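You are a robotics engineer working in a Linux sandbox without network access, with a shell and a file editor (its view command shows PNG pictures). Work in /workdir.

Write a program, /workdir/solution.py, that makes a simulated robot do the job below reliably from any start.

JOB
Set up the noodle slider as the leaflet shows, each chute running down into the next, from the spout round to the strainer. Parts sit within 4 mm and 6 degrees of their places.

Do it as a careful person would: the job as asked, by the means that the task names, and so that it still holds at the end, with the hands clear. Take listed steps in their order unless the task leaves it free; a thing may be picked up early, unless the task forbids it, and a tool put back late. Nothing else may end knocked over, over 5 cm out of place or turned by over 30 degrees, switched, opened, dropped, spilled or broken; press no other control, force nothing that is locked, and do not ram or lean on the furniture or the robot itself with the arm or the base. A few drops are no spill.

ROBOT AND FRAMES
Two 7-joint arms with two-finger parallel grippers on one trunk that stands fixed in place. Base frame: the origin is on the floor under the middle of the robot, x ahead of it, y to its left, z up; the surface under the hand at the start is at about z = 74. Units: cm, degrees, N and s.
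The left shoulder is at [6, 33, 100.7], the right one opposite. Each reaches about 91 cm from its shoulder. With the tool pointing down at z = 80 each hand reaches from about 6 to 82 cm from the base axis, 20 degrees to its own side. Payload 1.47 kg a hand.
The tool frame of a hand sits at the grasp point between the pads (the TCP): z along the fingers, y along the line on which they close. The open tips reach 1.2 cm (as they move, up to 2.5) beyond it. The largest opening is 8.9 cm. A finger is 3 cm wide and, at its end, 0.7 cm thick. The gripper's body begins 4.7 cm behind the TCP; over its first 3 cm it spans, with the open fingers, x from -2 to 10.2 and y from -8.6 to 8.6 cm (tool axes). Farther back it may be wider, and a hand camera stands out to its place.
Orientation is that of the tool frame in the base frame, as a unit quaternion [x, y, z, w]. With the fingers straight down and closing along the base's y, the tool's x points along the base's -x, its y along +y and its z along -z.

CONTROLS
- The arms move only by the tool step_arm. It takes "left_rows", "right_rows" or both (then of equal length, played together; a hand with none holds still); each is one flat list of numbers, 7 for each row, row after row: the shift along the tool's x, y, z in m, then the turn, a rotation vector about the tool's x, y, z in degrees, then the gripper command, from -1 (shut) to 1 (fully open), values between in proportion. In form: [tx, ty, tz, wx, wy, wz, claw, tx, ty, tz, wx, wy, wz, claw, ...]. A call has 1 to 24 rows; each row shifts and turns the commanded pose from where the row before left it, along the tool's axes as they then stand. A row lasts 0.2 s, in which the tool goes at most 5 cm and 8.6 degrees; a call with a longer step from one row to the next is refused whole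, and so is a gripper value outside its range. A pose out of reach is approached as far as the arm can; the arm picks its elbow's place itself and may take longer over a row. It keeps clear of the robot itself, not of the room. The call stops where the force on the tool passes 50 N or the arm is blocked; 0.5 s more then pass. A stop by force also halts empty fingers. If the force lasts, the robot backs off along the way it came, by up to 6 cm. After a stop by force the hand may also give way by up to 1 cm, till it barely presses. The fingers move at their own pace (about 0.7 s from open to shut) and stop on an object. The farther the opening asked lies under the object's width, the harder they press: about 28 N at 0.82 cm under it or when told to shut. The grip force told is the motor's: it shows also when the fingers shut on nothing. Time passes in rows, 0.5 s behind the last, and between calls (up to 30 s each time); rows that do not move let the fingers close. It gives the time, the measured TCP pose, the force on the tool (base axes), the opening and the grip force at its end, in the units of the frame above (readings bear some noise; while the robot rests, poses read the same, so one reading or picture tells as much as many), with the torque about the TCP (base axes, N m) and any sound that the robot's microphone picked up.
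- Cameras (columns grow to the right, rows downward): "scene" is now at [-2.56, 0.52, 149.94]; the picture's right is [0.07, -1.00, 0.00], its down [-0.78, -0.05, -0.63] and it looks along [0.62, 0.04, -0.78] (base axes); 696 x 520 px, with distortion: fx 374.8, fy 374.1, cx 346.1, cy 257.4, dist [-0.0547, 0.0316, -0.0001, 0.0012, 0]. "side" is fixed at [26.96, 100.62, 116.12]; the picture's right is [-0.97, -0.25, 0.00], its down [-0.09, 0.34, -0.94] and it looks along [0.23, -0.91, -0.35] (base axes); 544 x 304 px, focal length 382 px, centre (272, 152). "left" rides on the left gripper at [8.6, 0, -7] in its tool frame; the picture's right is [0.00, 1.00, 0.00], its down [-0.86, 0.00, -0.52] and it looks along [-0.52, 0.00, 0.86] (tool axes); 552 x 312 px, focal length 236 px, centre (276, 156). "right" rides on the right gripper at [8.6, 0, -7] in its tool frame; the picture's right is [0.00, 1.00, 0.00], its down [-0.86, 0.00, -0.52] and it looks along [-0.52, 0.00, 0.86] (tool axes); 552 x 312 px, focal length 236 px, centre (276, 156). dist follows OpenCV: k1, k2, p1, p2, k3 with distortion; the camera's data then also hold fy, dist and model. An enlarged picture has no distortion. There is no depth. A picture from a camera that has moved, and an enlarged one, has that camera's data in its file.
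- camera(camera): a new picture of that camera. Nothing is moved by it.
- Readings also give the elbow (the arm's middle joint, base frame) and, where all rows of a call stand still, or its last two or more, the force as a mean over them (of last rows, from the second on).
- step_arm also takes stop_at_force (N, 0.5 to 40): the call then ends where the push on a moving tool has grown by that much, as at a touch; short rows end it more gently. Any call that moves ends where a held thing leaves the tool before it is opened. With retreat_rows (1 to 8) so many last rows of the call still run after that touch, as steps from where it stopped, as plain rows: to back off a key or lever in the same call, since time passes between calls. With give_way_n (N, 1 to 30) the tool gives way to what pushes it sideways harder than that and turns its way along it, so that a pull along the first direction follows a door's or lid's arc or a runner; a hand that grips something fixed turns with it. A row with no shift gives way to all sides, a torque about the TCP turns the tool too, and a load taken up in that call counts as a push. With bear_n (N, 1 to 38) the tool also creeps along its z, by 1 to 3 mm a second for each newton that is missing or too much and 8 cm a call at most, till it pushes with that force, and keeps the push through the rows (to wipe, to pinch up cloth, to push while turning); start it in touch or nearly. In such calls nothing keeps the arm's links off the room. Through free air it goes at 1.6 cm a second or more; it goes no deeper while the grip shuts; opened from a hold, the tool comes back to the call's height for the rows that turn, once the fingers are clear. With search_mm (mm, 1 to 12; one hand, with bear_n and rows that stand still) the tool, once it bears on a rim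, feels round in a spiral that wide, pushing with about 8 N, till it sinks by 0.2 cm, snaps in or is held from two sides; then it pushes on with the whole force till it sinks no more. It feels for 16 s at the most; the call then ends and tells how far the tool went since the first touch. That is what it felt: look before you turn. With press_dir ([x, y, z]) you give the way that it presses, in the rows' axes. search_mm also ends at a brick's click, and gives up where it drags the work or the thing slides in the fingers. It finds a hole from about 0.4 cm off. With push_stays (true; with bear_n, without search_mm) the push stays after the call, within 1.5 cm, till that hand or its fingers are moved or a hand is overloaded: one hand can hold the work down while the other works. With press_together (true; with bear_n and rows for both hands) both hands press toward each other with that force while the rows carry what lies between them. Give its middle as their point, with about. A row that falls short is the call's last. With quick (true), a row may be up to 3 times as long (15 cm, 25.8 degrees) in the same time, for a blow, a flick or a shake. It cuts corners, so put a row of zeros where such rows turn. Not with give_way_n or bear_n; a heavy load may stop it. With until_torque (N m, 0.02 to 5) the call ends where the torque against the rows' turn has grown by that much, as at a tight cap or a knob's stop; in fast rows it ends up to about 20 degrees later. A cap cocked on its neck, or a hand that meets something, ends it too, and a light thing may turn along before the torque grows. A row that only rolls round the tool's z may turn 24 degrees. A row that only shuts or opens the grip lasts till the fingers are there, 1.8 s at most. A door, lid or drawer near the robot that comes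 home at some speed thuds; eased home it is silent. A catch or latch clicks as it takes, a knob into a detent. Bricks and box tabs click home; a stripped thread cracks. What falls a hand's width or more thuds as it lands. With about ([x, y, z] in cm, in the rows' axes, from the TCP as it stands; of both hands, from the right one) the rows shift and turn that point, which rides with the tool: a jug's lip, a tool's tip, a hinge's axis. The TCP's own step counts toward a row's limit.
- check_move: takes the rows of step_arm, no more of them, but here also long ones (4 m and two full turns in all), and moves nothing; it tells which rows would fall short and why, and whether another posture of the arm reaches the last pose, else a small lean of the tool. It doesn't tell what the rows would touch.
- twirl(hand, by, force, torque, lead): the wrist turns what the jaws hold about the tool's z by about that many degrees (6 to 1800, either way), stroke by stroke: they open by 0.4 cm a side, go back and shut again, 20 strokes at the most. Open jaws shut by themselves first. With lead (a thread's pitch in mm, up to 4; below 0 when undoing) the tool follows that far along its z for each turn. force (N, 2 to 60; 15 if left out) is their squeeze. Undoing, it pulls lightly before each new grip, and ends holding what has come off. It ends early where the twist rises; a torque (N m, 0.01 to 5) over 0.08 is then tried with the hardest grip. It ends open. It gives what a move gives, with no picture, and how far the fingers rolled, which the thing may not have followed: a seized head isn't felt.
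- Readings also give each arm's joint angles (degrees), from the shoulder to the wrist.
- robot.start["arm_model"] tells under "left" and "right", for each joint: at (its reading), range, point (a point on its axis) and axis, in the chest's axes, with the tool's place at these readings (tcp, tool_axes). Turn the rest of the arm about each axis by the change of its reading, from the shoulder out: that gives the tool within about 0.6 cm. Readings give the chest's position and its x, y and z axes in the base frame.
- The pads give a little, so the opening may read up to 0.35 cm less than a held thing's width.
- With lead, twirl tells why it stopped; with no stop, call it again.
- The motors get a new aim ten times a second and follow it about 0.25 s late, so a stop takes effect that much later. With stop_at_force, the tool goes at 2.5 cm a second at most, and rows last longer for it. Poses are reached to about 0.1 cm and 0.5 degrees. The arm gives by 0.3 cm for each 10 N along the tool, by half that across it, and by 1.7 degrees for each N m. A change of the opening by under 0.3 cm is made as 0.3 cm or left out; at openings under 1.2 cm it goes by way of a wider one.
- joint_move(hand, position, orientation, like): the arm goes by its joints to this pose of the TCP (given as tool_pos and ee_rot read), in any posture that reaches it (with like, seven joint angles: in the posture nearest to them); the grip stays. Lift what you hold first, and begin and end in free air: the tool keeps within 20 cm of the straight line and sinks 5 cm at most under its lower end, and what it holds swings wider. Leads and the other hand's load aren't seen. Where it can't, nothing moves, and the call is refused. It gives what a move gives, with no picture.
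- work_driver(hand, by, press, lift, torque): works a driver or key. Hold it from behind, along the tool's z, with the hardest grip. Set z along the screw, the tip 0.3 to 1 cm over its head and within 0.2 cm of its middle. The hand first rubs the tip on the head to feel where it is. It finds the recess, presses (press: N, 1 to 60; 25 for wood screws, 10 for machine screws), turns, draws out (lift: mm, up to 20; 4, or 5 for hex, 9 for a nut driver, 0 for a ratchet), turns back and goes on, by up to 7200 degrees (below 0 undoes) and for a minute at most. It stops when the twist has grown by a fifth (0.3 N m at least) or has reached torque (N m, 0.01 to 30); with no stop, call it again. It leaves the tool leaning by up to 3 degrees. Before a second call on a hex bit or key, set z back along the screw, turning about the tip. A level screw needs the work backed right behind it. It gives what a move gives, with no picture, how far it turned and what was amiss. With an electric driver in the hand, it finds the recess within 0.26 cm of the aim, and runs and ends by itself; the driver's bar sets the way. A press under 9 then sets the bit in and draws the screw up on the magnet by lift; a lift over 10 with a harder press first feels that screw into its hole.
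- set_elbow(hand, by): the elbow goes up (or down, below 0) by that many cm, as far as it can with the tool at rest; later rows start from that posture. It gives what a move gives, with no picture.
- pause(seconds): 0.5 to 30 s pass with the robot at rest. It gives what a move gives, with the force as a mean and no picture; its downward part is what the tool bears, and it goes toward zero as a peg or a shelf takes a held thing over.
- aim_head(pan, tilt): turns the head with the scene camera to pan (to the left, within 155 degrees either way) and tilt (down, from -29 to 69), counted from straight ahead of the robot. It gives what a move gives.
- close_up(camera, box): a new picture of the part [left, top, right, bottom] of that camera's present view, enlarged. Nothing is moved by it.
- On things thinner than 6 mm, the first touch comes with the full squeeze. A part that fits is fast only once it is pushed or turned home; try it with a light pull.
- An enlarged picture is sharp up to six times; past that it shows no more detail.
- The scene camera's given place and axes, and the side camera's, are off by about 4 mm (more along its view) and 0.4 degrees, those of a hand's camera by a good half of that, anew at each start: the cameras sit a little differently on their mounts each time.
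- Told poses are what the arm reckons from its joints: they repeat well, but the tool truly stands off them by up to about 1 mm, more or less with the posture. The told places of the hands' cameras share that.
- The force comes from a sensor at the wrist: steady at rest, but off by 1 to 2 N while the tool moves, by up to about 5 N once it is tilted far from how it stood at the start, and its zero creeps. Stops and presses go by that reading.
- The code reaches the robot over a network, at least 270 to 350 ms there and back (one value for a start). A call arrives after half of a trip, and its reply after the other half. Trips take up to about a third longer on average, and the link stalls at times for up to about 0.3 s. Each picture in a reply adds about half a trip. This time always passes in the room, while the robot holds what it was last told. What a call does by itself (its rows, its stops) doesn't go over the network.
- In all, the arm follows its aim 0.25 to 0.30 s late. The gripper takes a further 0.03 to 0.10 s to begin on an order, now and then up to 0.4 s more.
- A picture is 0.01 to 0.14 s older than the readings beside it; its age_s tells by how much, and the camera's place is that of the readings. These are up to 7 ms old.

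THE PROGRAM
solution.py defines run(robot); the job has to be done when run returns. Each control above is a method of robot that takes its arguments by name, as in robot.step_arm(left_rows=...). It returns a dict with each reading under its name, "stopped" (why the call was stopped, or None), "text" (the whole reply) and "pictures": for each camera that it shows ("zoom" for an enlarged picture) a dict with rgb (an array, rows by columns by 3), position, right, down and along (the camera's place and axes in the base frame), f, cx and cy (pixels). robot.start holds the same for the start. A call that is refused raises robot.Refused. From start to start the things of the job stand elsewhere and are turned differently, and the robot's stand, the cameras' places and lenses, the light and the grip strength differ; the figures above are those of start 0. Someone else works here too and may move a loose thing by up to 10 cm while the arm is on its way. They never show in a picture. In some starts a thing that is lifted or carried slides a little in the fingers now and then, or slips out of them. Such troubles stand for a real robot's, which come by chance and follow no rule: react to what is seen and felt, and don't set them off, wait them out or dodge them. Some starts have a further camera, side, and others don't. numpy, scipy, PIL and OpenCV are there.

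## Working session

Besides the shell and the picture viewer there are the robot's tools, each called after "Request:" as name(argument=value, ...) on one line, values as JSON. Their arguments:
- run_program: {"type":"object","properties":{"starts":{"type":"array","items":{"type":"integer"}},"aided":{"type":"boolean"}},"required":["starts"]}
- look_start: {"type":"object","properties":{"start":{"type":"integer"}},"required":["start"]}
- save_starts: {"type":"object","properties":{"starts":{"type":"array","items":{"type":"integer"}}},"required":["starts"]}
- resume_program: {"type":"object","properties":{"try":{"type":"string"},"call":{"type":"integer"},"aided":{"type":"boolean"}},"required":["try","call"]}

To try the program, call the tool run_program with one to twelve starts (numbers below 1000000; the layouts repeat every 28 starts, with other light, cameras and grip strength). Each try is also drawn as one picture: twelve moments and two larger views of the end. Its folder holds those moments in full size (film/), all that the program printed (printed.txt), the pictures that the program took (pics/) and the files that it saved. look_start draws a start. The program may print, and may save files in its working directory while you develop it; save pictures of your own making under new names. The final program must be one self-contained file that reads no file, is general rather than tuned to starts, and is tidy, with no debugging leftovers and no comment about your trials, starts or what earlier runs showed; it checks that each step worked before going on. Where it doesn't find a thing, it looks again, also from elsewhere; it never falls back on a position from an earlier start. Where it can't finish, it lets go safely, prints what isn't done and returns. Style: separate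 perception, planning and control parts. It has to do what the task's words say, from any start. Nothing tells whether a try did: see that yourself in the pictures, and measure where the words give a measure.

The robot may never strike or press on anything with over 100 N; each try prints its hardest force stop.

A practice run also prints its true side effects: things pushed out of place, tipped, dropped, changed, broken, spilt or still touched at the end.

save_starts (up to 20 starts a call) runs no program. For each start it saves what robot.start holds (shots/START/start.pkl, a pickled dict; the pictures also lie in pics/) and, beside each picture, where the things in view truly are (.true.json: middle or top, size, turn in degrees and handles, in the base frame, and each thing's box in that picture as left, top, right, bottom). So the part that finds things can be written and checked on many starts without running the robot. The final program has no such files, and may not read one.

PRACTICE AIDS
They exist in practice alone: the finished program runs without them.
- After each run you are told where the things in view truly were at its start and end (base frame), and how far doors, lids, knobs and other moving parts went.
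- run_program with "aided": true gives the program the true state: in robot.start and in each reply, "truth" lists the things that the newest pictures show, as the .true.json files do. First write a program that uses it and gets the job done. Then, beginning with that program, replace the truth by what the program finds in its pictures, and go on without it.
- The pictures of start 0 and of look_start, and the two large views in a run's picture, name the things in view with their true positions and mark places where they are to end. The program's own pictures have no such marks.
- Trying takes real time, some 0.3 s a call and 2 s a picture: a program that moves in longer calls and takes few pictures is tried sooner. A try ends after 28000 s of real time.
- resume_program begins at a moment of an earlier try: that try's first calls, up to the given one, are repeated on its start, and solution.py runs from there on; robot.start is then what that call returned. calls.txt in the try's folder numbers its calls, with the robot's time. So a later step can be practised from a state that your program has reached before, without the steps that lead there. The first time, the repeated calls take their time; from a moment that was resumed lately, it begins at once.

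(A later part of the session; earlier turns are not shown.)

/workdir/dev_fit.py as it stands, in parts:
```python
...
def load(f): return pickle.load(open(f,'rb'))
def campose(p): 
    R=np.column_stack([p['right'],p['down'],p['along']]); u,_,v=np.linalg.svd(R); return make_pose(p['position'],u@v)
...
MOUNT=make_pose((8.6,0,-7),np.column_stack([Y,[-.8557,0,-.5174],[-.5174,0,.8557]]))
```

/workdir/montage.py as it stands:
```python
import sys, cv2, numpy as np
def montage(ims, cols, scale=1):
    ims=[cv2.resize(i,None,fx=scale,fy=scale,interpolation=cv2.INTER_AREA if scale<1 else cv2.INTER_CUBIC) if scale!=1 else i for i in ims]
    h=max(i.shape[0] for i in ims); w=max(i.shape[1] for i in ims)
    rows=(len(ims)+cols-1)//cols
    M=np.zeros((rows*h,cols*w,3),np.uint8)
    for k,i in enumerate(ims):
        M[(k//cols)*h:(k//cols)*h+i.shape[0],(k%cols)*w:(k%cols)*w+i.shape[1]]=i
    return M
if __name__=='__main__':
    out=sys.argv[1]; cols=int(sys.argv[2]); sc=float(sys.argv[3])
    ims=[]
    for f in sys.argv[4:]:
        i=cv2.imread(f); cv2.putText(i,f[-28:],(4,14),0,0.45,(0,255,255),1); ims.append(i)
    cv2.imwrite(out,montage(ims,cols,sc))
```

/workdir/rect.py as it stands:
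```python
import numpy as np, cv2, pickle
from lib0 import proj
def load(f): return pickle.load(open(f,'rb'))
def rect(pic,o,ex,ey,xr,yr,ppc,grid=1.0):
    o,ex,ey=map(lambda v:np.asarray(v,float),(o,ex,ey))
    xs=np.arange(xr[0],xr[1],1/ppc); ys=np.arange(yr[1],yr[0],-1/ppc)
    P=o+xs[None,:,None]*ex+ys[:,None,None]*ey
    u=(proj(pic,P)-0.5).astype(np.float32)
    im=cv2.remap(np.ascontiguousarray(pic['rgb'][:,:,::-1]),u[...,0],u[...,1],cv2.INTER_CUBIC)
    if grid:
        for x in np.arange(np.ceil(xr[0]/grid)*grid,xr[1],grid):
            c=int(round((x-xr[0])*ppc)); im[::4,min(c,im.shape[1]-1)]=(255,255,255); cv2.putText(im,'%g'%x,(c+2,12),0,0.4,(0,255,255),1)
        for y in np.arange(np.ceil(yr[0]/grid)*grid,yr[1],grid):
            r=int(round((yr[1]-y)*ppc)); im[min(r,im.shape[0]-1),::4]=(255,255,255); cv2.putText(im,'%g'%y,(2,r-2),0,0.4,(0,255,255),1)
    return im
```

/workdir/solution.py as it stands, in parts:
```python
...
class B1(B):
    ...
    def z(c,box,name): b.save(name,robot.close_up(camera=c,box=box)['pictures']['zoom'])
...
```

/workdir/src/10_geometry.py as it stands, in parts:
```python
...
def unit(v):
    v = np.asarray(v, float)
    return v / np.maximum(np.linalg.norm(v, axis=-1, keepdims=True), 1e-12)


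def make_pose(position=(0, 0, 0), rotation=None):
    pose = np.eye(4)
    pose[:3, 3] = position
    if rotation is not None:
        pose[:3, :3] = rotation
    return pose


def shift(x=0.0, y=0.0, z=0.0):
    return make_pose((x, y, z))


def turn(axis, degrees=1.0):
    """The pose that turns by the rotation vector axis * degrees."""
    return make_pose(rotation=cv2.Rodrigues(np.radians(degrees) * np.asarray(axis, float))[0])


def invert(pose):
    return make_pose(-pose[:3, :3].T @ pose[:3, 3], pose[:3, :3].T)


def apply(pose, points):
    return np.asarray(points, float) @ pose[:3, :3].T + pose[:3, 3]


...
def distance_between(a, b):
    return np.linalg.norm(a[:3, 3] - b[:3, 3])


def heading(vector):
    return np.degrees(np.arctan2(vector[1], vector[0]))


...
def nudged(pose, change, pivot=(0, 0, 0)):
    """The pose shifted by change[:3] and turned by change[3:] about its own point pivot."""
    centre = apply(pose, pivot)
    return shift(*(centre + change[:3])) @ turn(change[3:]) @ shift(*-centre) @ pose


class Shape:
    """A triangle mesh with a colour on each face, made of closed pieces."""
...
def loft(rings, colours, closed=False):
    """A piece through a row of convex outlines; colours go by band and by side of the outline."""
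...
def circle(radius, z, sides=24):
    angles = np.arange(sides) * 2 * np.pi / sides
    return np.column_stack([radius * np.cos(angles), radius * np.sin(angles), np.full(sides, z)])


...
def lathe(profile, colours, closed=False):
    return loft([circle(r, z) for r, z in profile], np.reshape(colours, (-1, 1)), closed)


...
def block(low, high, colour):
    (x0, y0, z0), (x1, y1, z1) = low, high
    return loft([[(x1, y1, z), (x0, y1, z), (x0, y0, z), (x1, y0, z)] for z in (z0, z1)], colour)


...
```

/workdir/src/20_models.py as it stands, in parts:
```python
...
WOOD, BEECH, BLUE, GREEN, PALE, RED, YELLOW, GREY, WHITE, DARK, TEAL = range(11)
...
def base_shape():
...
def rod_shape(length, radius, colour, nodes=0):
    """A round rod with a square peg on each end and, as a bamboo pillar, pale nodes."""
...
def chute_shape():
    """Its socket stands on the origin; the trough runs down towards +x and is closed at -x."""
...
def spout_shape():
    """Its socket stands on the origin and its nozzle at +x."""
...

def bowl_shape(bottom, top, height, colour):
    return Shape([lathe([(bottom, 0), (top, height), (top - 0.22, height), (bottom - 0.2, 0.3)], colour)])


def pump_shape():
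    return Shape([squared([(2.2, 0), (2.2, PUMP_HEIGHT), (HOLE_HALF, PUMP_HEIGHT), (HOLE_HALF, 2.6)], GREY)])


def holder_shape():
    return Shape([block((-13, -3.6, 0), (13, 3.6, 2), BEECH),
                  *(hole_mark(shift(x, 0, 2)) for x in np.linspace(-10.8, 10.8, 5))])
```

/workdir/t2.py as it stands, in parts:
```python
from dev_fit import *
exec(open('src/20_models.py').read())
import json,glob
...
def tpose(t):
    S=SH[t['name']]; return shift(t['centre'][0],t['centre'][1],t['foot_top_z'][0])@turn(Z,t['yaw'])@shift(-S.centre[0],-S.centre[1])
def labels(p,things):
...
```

View /workdir/tmp/m2.png

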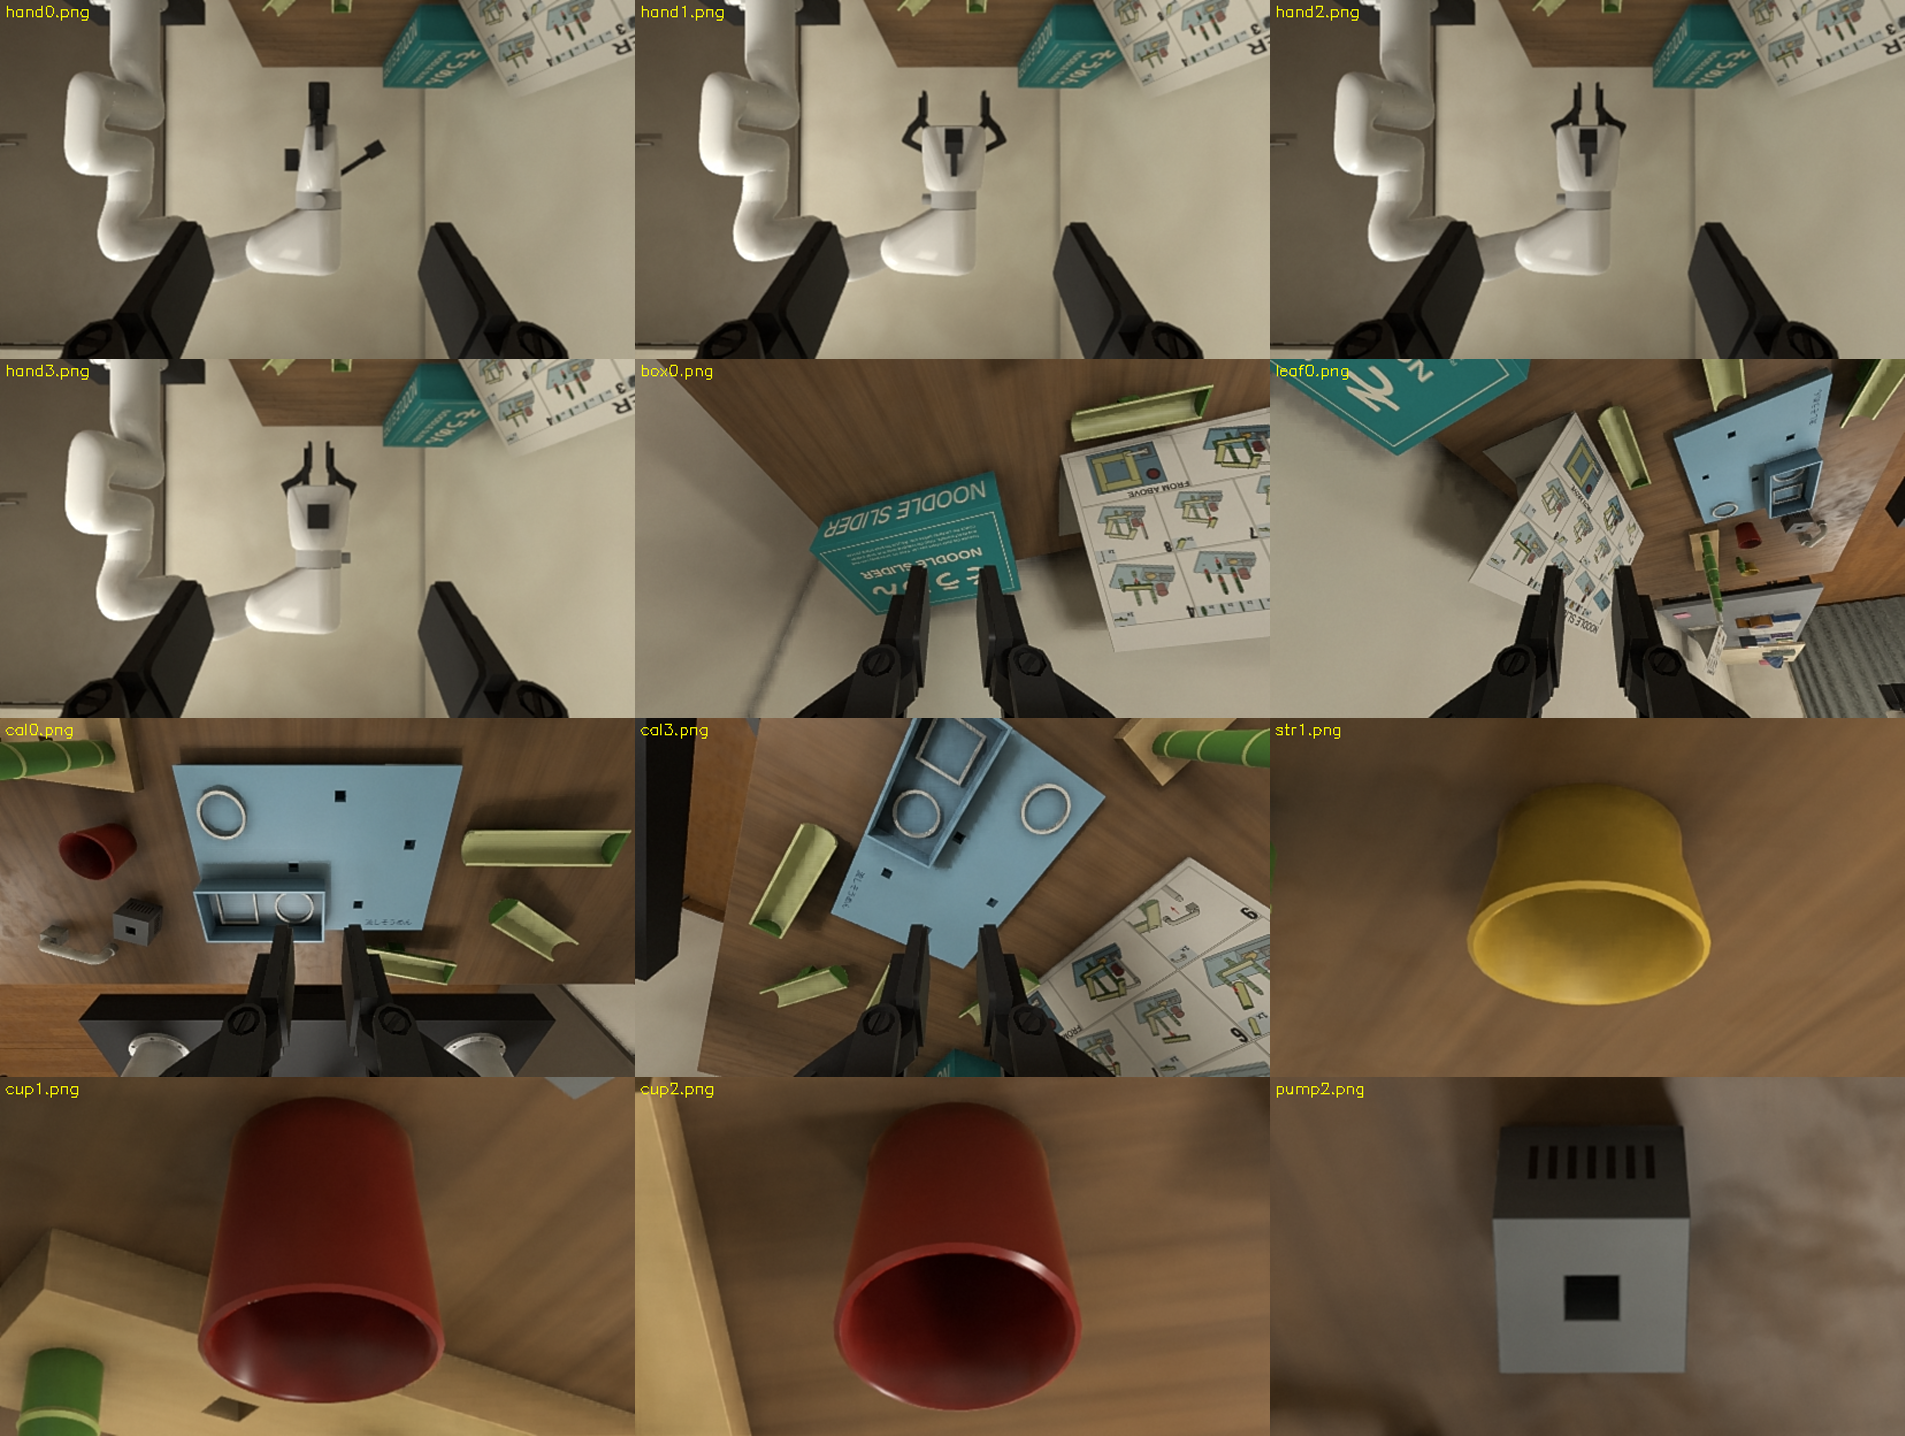

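```bash
cd /workdir; cat > t3.py <<'EOF'
from dev_fit import *
from rect import rect
D='runs/008_start0/'
ims=[]
for k,(ex,xr) in {0:(X,(-16,13)),1:(Y,(-13,13)),2:(Y,(-13,13))}.items():
    T=campose(load(D+f'hand{k}_own.pkl'))@invert(MOUNT); p=load(D+f'hand{k}.pkl')
    ims.append(rect(p,T[:3,3],T[:3,:3]@ex,-T[:3,2],xr,(-4,30),20,2))
p=load(D+'scene_full.pkl'); print({k:v for k,v in p.items() if k!='rgb'},p['rgb'].shape)
cv2.imwrite('tmp/m1.png',np.vstack([np.hstack(ims),cv2.copyMakeBorder(rect(p,[0,0,74],-Y,X,(-95,95),(15,125),6,10),0,0,0,1620-1140,0)]))
EOF
python3 t3.py
```

```text
{'position': array([ -2.56,   0.52, 149.94]), 'right': array([ 0.0677, -0.9977,  0.    ]), 'down': array([-0.7785, -0.0528, -0.6255]), 'along': array([ 0.624 ,  0.0423, -0.7802]), 'f': 364.8, 'cx': 347.3, 'cy': 255.8, 'age_s': 0.031} (517, 696, 3)
```

View /workdir/tmp/m1.png

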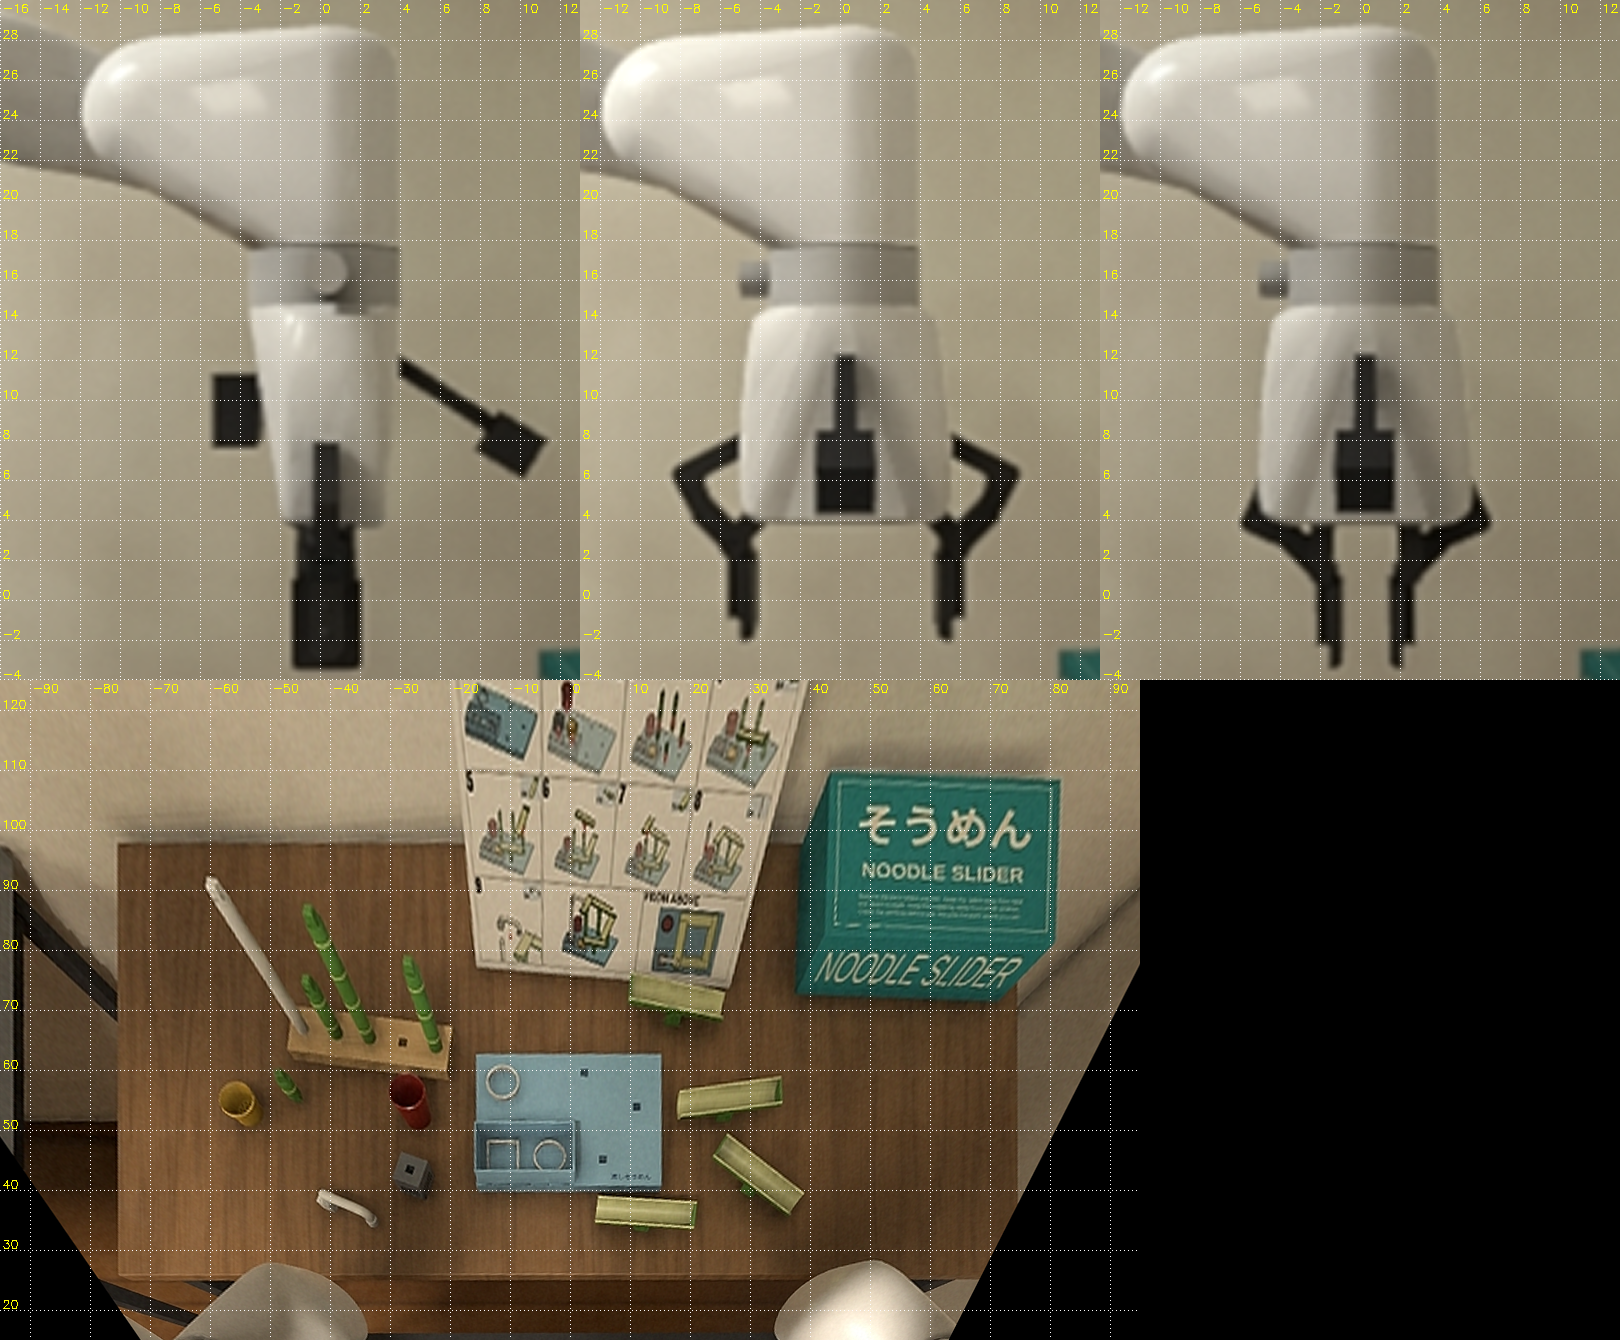

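```bash
cd /workdir; python3 - <<'EOF'
s=open('src/20_models.py').read()
s=s.replace('''def bowl_shape(bottom, top, height, colour):
    return Shape([lathe([(bottom, 0), (top, height), (top - 0.22, height), (bottom - 0.2, 0.3)], colour)])
''','''def bowl_shape(height, waist, colour):
    """A cup or strainer: straight up to its waist, flaring from there to the rim."""
    foot, rim, wall = 2.15, 2.8, 0.22
    return Shape([lathe([(foot, 0), (foot, waist), (rim, height), (rim - wall, height), (foot - wall, waist),
                         (foot - wall, 0.3)], colour)])
''')
s+='''
def leaflet_shape():
    """A card that leans back on its stand; its lower edge lies along x, the stand at +y."""
    return Shape([loft([[(x, 0, 0), (x, 19.3, 0), (x, 19.3, 26.5)] for x in (-21, 21)], WHITE)])


def carton_shape():
    return Shape([block((-17, -11.5, 0), (17, 11.5, 9.5), TEAL)])


def finger_reach(opening):
    """How far the finger tips lie beyond the TCP; they swing on a parallel linkage."""
    return np.sqrt(5.5 ** 2 - (opening / 2 - 0.9) ** 2) - 3.0


def finger_boxes(opening):
    """The fingers and their links as (low, high) corners in the tool frame."""
    tip, inner = finger_reach(opening), opening / 2
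    one = np.array([[(-1.55, inner, tip - 4.0), (1.55, inner + 0.7, tip)],
                    [(-0.8, inner + 0.7, tip - 4.0), (0.8, inner + 1.4, tip - 0.85)],
                    [(-1.3, inner + 0.3, tip - 6.6), (1.3, inner + 2.6, tip - 4.0)],
                    [(-0.7, inner + 2.0, -8.5), (0.7, 5.0 + 0.42 * opening, tip - 5.2)]])
    return np.concatenate([one, np.sort(one * (1, -1, 1), axis=1)])


HAND_BOXES = np.array([[(-2.4, -5.4, -8.0), (2.6, 5.4, -4.5)], [(-3.6, -5.3, -15.0), (3.6, 5.3, -8.0)],
                       [(-5.7, -1.9, -12.2), (-3.0, 1.9, -7.8)], [(-3.8, -5.2, -18.0), (3.8, 5.2, -15.0)],
                       [(7.2, -1.5, -10.0), (11.0, 1.5, -6.0)], [(3.6, -0.7, -13.0), (8.0, 0.7, -8.6)]])


def finger_shape(opening):
    return Shape([block(low, high, DARK) for low, high in finger_boxes(opening)])

'''
open('src/20_models.py','w').write(s)
EOF
cat > src/30_perception.py <<'EOF'

# ---------------------------------------------------------------- perception

# A tone is log(red / green), log(blue / green) and log brightness; these count from the table's.
TABLE_TONE = np.array([0.26, -0.36, 4.35])
PALETTE = [(WOOD, 0.0, 0.0, 0.0), (WOOD, -0.12, 0.16, 0.25), (BEECH, -0.08, -0.02, 0.48),
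           (BLUE, -0.49, 0.43, 0.5), (GREEN, -0.55, -0.40, -0.25), (PALE, -0.26, -0.04, 0.45),
           (RED, 0.70, 0.12, -0.95), (YELLOW, -0.02, -0.60, -0.1), (GREY, -0.26, 0.32, -0.1),
           (WHITE, -0.23, 0.26, 0.6), (DARK, -0.18, 0.24, -1.15), (TEAL, -1.25, 0.30, -0.25)]
NOTHING = -1


def tone_of(rgb):
    logs = np.log(np.maximum(rgb, 0) + 8)
    return np.stack([logs[..., 0] - logs[..., 1], logs[..., 2] - logs[..., 1], logs.mean(-1)], -1)


def table_tone(rgb, expected):
    """The table's tone in a picture, or the expected one where little of the table shows."""
    tones = tone_of(rgb[::4, ::4].astype(np.float32)).reshape(-1, 3)
    found = np.array(expected, float)
    for width in (0.16, 0.1):
        alike = np.linalg.norm(tones[:, :2] - found[:2], axis=1) < width
        if alike.mean() < 0.08:
            return np.array(expected, float)
        found = np.median(tones[alike], axis=0)
    return found


def camera_pose(picture):
    axes = np.column_stack([picture["right"], picture["down"], picture["along"]])
    left, _, right = np.linalg.svd(axes)
    return make_pose(picture["position"], left @ right)


class View:
    """A picture without distortion, the pose of its camera and the table's tone in it."""

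    def __init__(self, picture, pose, tone):
        self.rgb = np.asarray(picture["rgb"], np.float32)
        self.focal, self.middle = picture["f"], np.array([picture["cx"], picture["cy"]]) - 0.5
        self.size = np.array(self.rgb.shape[1::-1])
        self.pose, self.tone = pose, tone

    def pixels(self, local):
        return self.middle + self.focal * local[..., :2] / np.maximum(local[..., 2:], 0.5)

    def project(self, points):
        return self.pixels(apply(invert(self.pose), points))

    def rays(self, pixels):
        flat = (np.asarray(pixels, float) - self.middle) / self.focal
        return np.concatenate([flat, np.ones_like(flat[..., :1])], -1)

    def on_level(self, pixels, z):
        """Where the rays through these pixels meet the level plane at z."""
        ways = self.rays(pixels) @ self.pose[:3, :3].T
        return self.pose[:3, 3] + ways * (z - self.pose[2, 3]) / np.minimum(ways[..., 2:], -1e-3)

    def shows(self, pixels, border=3):
        return np.all((pixels >= border) & (pixels <= self.size - 1 - border), axis=-1)

    def likeness(self, rgb, spread=0.08, shade=0.5):
        """How like each colour of the palette these pixel values are, from 0 to 1."""
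        tones = tone_of(rgb)
        width = spread ** 2 + (2.2 * np.exp(-tones[..., 2])) ** 2
        tones = tones - self.tone.astype(np.float32)
        result = np.zeros((TEAL + 1,) + width.shape, np.float32)
        for colour, red, blue, light in PALETTE:
            off = ((tones[..., 0] - red) ** 2 + (tones[..., 1] - blue) ** 2)
            off = off / (width + 0.06 * (red ** 2 + blue ** 2) * (colour in (GREEN, RED, YELLOW, TEAL)))
            result[colour] = np.maximum(result[colour], np.exp(-0.5 * (off + ((tones[..., 2] - light) / shade) ** 2)))
        return result

    def chance(self, colours, scale):
        """For each pixel of the scaled picture, the chance that it has one of these colours."""
        small = cv2.resize(self.rgb, None, fx=scale, fy=scale, interpolation=cv2.INTER_AREA)
        likeness = self.likeness(small)
        return likeness[list(colours)].sum(0) / (likeness.sum(0) + 1e-3)


def cast_rays(rays, bodies):
    """Depth and colour of what each ray meets first; bodies are (shape, pose in the camera's frame)."""
    nearness, colours = np.zeros(len(rays)), np.full(len(rays), NOTHING)
    ways = unit(rays)
    for shape, pose in bodies:
        centre = apply(pose, shape.centre)
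        near = np.nonzero(centre @ centre - np.maximum(ways @ centre, 0) ** 2 < shape.radius ** 2)[0]
        if not len(near):
            continue
        facing = np.nonzero(shape.normals @ invert(pose)[:3, 3] > shape.offsets + 1e-4)[0]
        triangles = apply(pose, shape.corners)[shape.faces[facing]].transpose(0, 2, 1)
        solid = np.abs(np.linalg.det(triangles)) > 1e-9
        if not solid.any():
            continue
        inverses = np.linalg.inv(triangles[solid]).astype(np.float32)
        a, b, c = (rays[near].astype(np.float32) @ inverses[:, k].T for k in range(3))
        hits = (a + b + c) * (np.minimum(np.minimum(a, b), c) >= -1e-6)
        first = hits.argmax(1)
        found = hits[np.arange(len(near)), first]
        closer = found > nearness[near]
        nearness[near[closer]] = found[closer]
        colours[near[closer]] = shape.colours[facing[solid][first[closer]]]
    return 1 / np.maximum(nearness, 1e-6), colours


def visible_edges(view, shape, pose, others, most=450):
    """Points on the shape's edges in view, their normals in the picture and the colours on both sides."""
    to_camera = invert(view.pose)
    local = to_camera @ pose
    front = (shape.normals @ invert(local)[:3, 3] > shape.offsets)[shape.edge_faces]
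    edges = shape.edges[(front[:, 0] != front[:, 1]) | (shape.creases & front.any(1))]
    ends = apply(local, shape.corners)[edges]
    ahead = ends[..., 2].min(1) > 1
    edges, ends = edges[ahead], ends[ahead]
    spans = np.diff(view.pixels(ends), axis=1)[:, 0]
    lengths = np.linalg.norm(spans, axis=1)
    marks = np.concatenate([[0], np.cumsum(lengths)])
    at = np.arange(1.5, marks[-1], 3.0)
    k = np.searchsorted(marks, at) - 1
    share = (at - marks[k]) / lengths[k]
    share = (share * ends[k, 0, 2] / (share * ends[k, 0, 2] + (1 - share) * ends[k, 1, 2]))[:, None]
    points = shape.corners[edges[k, 0]] * (1 - share) + shape.corners[edges[k, 1]] * share
    keep = np.nonzero(view.shows(view.pixels(apply(local, points))))[0]
    keep = keep[::1 + len(keep) // (2 * most)]
    points, normals = points[keep], unit(spans[k[keep]])[:, ::-1] * (-1, 1)
    seen = apply(local, points)
    pixels = view.pixels(seen)
    rays = view.rays(np.concatenate([pixels, pixels - 1.7 * normals, pixels + 1.7 * normals]))
    depths, colours = cast_rays(rays, [(shape, local)] + [(s, to_camera @ p) for s, p in others])
    free = depths[:len(seen)] > seen[:, 2] - 0.06
    return points[free], normals[free], colours.reshape(3, -1)[1:, free]


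def edge_candidates(view, pixels, normals, sides, reach, count=4):
    """Offsets along each normal at which the picture has an edge, and how well each suits the colours."""
    half = int(reach) + 4
    steps = np.arange(-half, half + 0.25, 0.5)
    profile = 0
    for aside in (-1.2, 0, 1.2):
        grid = pixels[:, None] + steps[:, None] * normals[:, None] + aside * normals[:, None, ::-1] * (1, -1)
        grid = grid.astype(np.float32)
        profile += cv2.remap(view.rgb, grid[..., 0], grid[..., 1], cv2.INTER_CUBIC, None, cv2.BORDER_REPLICATE) / 3
    slope = 2 * np.linalg.norm(gaussian_filter1d(profile, 1.4, axis=1, order=1), axis=2)
    peaks = (slope >= np.roll(slope, 1, 1)) & (slope > np.roll(slope, -1, 1)) & (np.abs(steps) <= reach)
    contrast = (slope / (profile.mean(2) + 30)) ** 2
    likeness = view.likeness(gaussian_filter1d(profile, 1.0, axis=1), spread=0.13, shade=0.9)
    rows = np.arange(len(pixels))
    weights = peaks * contrast / (contrast + 0.035 ** 2)
    for own, other, lag in ((sides[0], sides[1], 4), (sides[1], sides[0], -4)):
        suits = np.where((own == NOTHING)[:, None], 1 - 0.75 * likeness[other, rows], 0.15 + 0.85 * likeness[own, rows])
        weights = weights * np.roll(suits, lag, 1)
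    best = np.clip(np.argsort(-weights, axis=1)[:, :count], 1, len(steps) - 2)
    before, top, after = (slope[rows[:, None], best + d] for d in (-1, 0, 1))
    fraction = np.clip(0.5 * (before - after) / np.minimum(before - 2 * top + after, -1e-6), -0.5, 0.5)
    return steps[best] + 0.5 * fraction, weights[rows[:, None], best]


@dataclass
class Fit:
    pose: np.ndarray
    quality: float = 0.0      # the share of the outline that lies on edges of the picture
    support: float = 0.0      # the same for all edges, weighted by how well their colours suit
    points: int = 0
    covariance: np.ndarray = None


def align_edges(slopes, offsets, weights, start, widths, tries):
    """The change of the unknowns (each with a unit prior) that brings most points onto candidates."""
    size = len(start)
    spread = np.random.default_rng(0).normal(size=(tries, size)) * np.linspace(0, 1.2, tries)[:, None]
    changes, products = spread, np.einsum("mi,mj->mij", slopes, slopes).reshape(len(slopes), -1)
    trust = min(0.25, 60 / len(slopes))
    for number, width in enumerate(widths):
        misses = offsets - (changes @ slopes.T)[..., None]
        pull = weights * np.exp(-0.5 * np.minimum((misses / width) ** 2, 40))
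        total = pull.sum(2) + 0.06
        if number and number % 3 == 0 and len(changes) > 4:
            scores = trust * np.log(total).sum(1) - 0.5 * np.sum((start + changes) ** 2, axis=1)
            keep = np.argsort(-scores)[:max(4, len(changes) // 2)]
            changes, pull, total = changes[keep], pull[keep], total[keep]
        pull *= (trust / width ** 2 / total)[..., None]
        information = (pull.sum(2) @ products).reshape(-1, size, size) + np.eye(size)
        changes = np.linalg.solve(information, ((pull * offsets).sum(2) @ slopes - start)[..., None])[..., 0]
    best = np.argmax(trust * np.log(total).sum(1) - 0.5 * np.sum((start + changes) ** 2, axis=1))
    return changes[best], information[best]


def fit_pose(views, shape, guess, spread, others=(), axes=None):
    """Fits the shape's edges to the views. spread says how far the guess may be off along and
    about the axes of a frame, by default level ones through the shape's centre."""
    axes = shift(*apply(guess, shape.centre)) if axes is None else axes
    spread, held = np.asarray(spread, float), invert(axes) @ guess

    def pose_at(unknowns):
        return axes @ nudged(np.eye(4), unknowns * spread) @ held

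    unknowns = np.zeros(6)
    for stage, limit in enumerate((45, 7, 3)):
        pose, found = pose_at(unknowns), []
        for view in views:
            points, normals, sides = visible_edges(view, shape, pose, others)
            if len(points) < 3:
                continue
            pixels = view.project(apply(pose, points))
            slopes = np.stack([np.sum((view.project(apply(pose_at(unknowns + step), points)) - pixels) * normals, 1)
                               for step in 0.01 * np.eye(6)], 1) * 100
            reach = np.clip(2.2 * np.percentile(np.linalg.norm(slopes, axis=1), 80), 3, limit)
            found.append((slopes, *edge_candidates(view, pixels, normals, sides, reach), sides[0] != sides[1],
                          np.full(len(points), reach)))
        if sum(len(f[0]) for f in found) < 15:
            return Fit(guess)
        slopes, offsets, weights, outline, reach = map(np.concatenate, zip(*found))
        widths = np.geomspace(max(reach.mean() / 4, 0.8), 0.8 if stage == 0 else 0.55, 13 if stage == 0 else 7)
        change, information = align_edges(slopes, offsets, weights, unknowns, widths, 32 if stage == 0 else 1)
        unknowns = unknowns + change
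    match = np.max(weights * np.exp(-0.5 * ((offsets - (slopes @ change)[:, None]) / 0.9) ** 2), axis=1)
    quality = np.mean(np.minimum(match[outline] / 0.25, 1)) if outline.any() else 0.0
    return Fit(pose_at(unknowns), quality, match.mean(), len(match), np.linalg.inv(information) * np.outer(spread, spread))


def draw_outline(canvas, view, shape, pose, scale, origin=(0, 0)):
    for hull in shape.hulls:
        pixels = (view.project(apply(pose, hull)) + 0.5) * scale - 0.5 - origin
        corners = np.round(np.clip(pixels, -4000, 4000) * 8).astype(np.int32)
        cv2.fillConvexPoly(canvas, cv2.convexHull(corners), 1, cv2.LINE_8, 3)
    return canvas


def match_outline(view, shape, attitudes, level, region, explained=()):
    """Places where the shape, standing on the level in one of the attitudes, covers a patch of its
    own colours. Gives (score, pose), best first; region(point) says where it may stand."""
    tile, margin = 24, 100
    distance = np.linalg.norm(view.on_level(view.size / 2, level) - view.pose[:3, 3])
    scale = min(1.0, distance / view.focal / max(0.16, shape.radius / 30))
    colours = set(shape.colours) - {DARK}
    chance = view.chance(colours, scale)
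    hidden = np.zeros(chance.shape, np.uint8)
    for other, pose in explained:
        draw_outline(hidden, view, other, pose, scale)
    hidden = cv2.dilate(hidden, np.ones((2, 2))) > 0
    evidence = np.pad(chance * ~hidden, margin)
    chance = np.pad(np.where(hidden, np.float32(0.4), chance), margin, constant_values=0.4)
    found = []
    for top, left in itertools.product(range(0, hidden.shape[0], tile), range(0, hidden.shape[1], tile)):
        middle = (np.array([left, top]) + tile / 2 + 0.5) / scale - 0.5
        if evidence[top + margin - 3:top + margin + tile + 3, left + margin - 3:left + margin + tile + 3].sum() < 15:
            continue
        for attitude in attitudes:
            centre = apply(attitude, shape.centre)
            point = view.on_level(middle, level + centre[2])
            depth = apply(invert(view.pose), point)[2]
            half = int(1.25 * shape.radius * view.focal * scale / max(depth, 1)) + 5
            if half > margin - tile or not region(point):
                continue
            origin = np.array([left, top]) + tile // 2 - half
            inside = draw_outline(np.zeros((2 * half + 1,) * 2, np.uint8), view, shape,
                                  shift(*(point - centre)) @ attitude, scale, origin)
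            band = cv2.dilate(inside, np.ones((7, 7))) - inside
            template = (inside / max(inside.sum(), 1) - 0.8 * band / max(band.sum(), 1)).astype(np.float32)
            window = chance[top + margin - half:, left + margin - half:][:tile + 2 * half, :tile + 2 * half]
            _, score, _, (x, y) = cv2.minMaxLoc(cv2.matchTemplate(window, template, cv2.TM_CCORR))
            if score > 0.25:
                point = view.on_level((np.array([left + x, top + y]) + 0.5) / scale - 0.5, level + centre[2])
                found.append((score, shift(*(point - centre)) @ attitude))
    return sorted(found, key=lambda item: -item[0])

EOF
cat > dev.py <<'EOF'
import glob,json,pickle,time,os
for _f in sorted(glob.glob('/workdir/src/*.py')):
    if os.path.basename(_f)<os.environ.get('UPTO','99'): exec(compile(open(_f).read(),_f,'exec'))
from montage import montage
np.set_printoptions(precision=2,suppress=True,linewidth=200)
def load(f): return pickle.load(open(f,'rb'))
def undist(p):
    if 'dist' not in p: return p
    K=np.array([[p['f'],0,p['cx']-.5],[0,p['fy'],p['cy']-.5],[0,0,1]]); K2=K.copy(); K2[1,1]=p['f']
    return {**p,'rgb':cv2.undistort(p['rgb'],K,np.array(p['dist']),None,K2)}
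def mkview(p,corr=np.eye(4)):
    if isinstance(p,str): p=load(p)
    p=undist(p); return View(p,camera_pose(p)@corr,table_tone(p['rgb'],TABLE_TONE))
def overlay(v,bodies,others=(),scale=1.0,text=''):
    im=cv2.resize(np.ascontiguousarray(v.rgb[:,:,::-1].clip(0,255).astype(np.uint8)),None,fx=scale,fy=scale,interpolation=cv2.INTER_CUBIC)
    for S,T in bodies:
        pts=visible_edges(v,S,T,others)[0]
        for u in v.project(apply(T,pts)): cv2.circle(im,tuple(np.round(((u+.5)*scale-.5)*8).astype(int).tolist()),4,(255,0,255),-1,cv2.LINE_AA,3)
    cv2.putText(im,text,(4,14),0,.45,(0,255,255),1)
    return im
def truth(st):
    d={}
    for f in glob.glob(f'/workdir/shots/{st}/pics/*.true.json'):
        for t in json.load(open(f))['things']: d[(t['name'],tuple(t['centre']))]=t
    return list(d.values())
def tpose(t,S):
    return shift(t['centre'][0],t['centre'][1],t['foot_top_z'][0])@turn(Z,t['yaw'])@shift(-S.centre[0],-S.centre[1])
EOF
cat > t4.py <<'EOF'
from dev import *
D='runs/008_start0/'
v=mkview(D+'scene_full.pkl'); ims=[]
lk=v.likeness(v.rgb); col=np.array([[40,70,110],[120,190,240],[255,160,60],[0,160,0],[120,255,200],[0,0,255],[0,230,255],[128,128,128],[255,255,255],[0,0,0],[160,160,0]],np.uint8)
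def lab(v):
    lk=v.likeness(v.rgb); return np.where((lk.max(0)>.003)[...,None],col[lk.argmax(0)],np.array([255,0,255],np.uint8))
region=lambda p: 15<p[0]<100 and abs(p[1])<75
known=[]
for name,S,n,lev in [('base',base_shape(),60,74),('leaflet',leaflet_shape(),60,74),('carton',carton_shape(),60,74),('holder',holder_shape(),60,74),('chute',chute_shape(),60,74),('p3',rod_shape(19.1,1.1,GREEN,4),1,74.7),('riser',rod_shape(20.6,.95,WHITE),1,74.7),('cup',bowl_shape(5.5,1,RED),1,74),('str',bowl_shape(3.2,1.2,YELLOW),1,74),('pump',pump_shape(),24,74),('spout',spout_shape(),36,74)]:
    t=time.time(); r=match_outline(v,S,[turn(Z,360*k/n) for k in range(n)],lev,region,[b for b in known[1:3]]); t1=time.time()
    f=fit_pose([v],S,r[0][1],(.6,.6,.05,.1,.1,4),known); known.append((S,f.pose))
    far=[s for s,p in r if distance_between(p,r[0][1])>10]
    print(name,round(r[0][0],2),round(far[0],2) if far else None,apply(f.pose,S.centre),round(heading(f.pose[:,0]),1),'q %.2f s %.2f n %d'%(f.quality,f.support,f.points),'t %.2f %.2f'%(t1-t,time.time()-t1))
cv2.imwrite('tmp/m1.png',montage([overlay(v,known,known,1.4),cv2.resize(lab(v),None,fx=1.4,fy=1.4,interpolation=0),cv2.resize(lab(mkview(D+'cal0.pkl')),None,fx=1.7,fy=1.7,interpolation=0),cv2.resize(lab(mkview(D+'leaf0.pkl')),None,fx=1.7,fy=1.7,interpolation=0)],2)[:1260])
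EOF
python3 t4.py
```

```text
base 0.8 0.43 [50.36  0.27 76.6 ] -90.1 q 0.95 s 0.66 n 530 t 2.22 0.07
leaflet 0.32 0.32 [110.79  38.14  87.25] 94.3 q 0.37 s 0.14 n 169 t 1.22 0.02
carton 0.68 0.46 [ 83.58 -54.48  78.73] 88.2 q 1.00 s 0.57 n 209 t 0.33 0.02
holder 0.31 None [63.66 33.21 75.  ] 82.5 q 0.74 s 0.45 n 149 t 4.46 0.01
chute 0.75 0.74 [ 68.54 -16.86  76.41] -94.4 q 0.91 s 0.50 n 129 t 2.68 0.02
p3 0.84 0.63 [63.69 32.63 84.25] -0.3 q 0.98 s 0.68 n 89 t 0.08 0.02
riser 0.53 0.4 [65.03 43.36 85.  ] -0.3 q 0.99 s 0.80 n 57 t 0.11 0.01
cup 0.88 None [52.19 25.3  76.75] 0.2 q 0.97 s 0.54 n 59 t 0.07 0.01
str 0.71 0.37 [52.78 53.35 75.6 ] 0.1 q 0.97 s 0.58 n 57 t 0.09 0.01
pump 0.45 0.29 [41.07 25.37 76.  ] 66.6 q 0.98 s 0.67 n 55 t 1.40 0.01
spout 0.63 0.56 [84.21 55.6  75.98] -150.0 q 0.00 s 0.00 n 0 t 3.36 0.01
```

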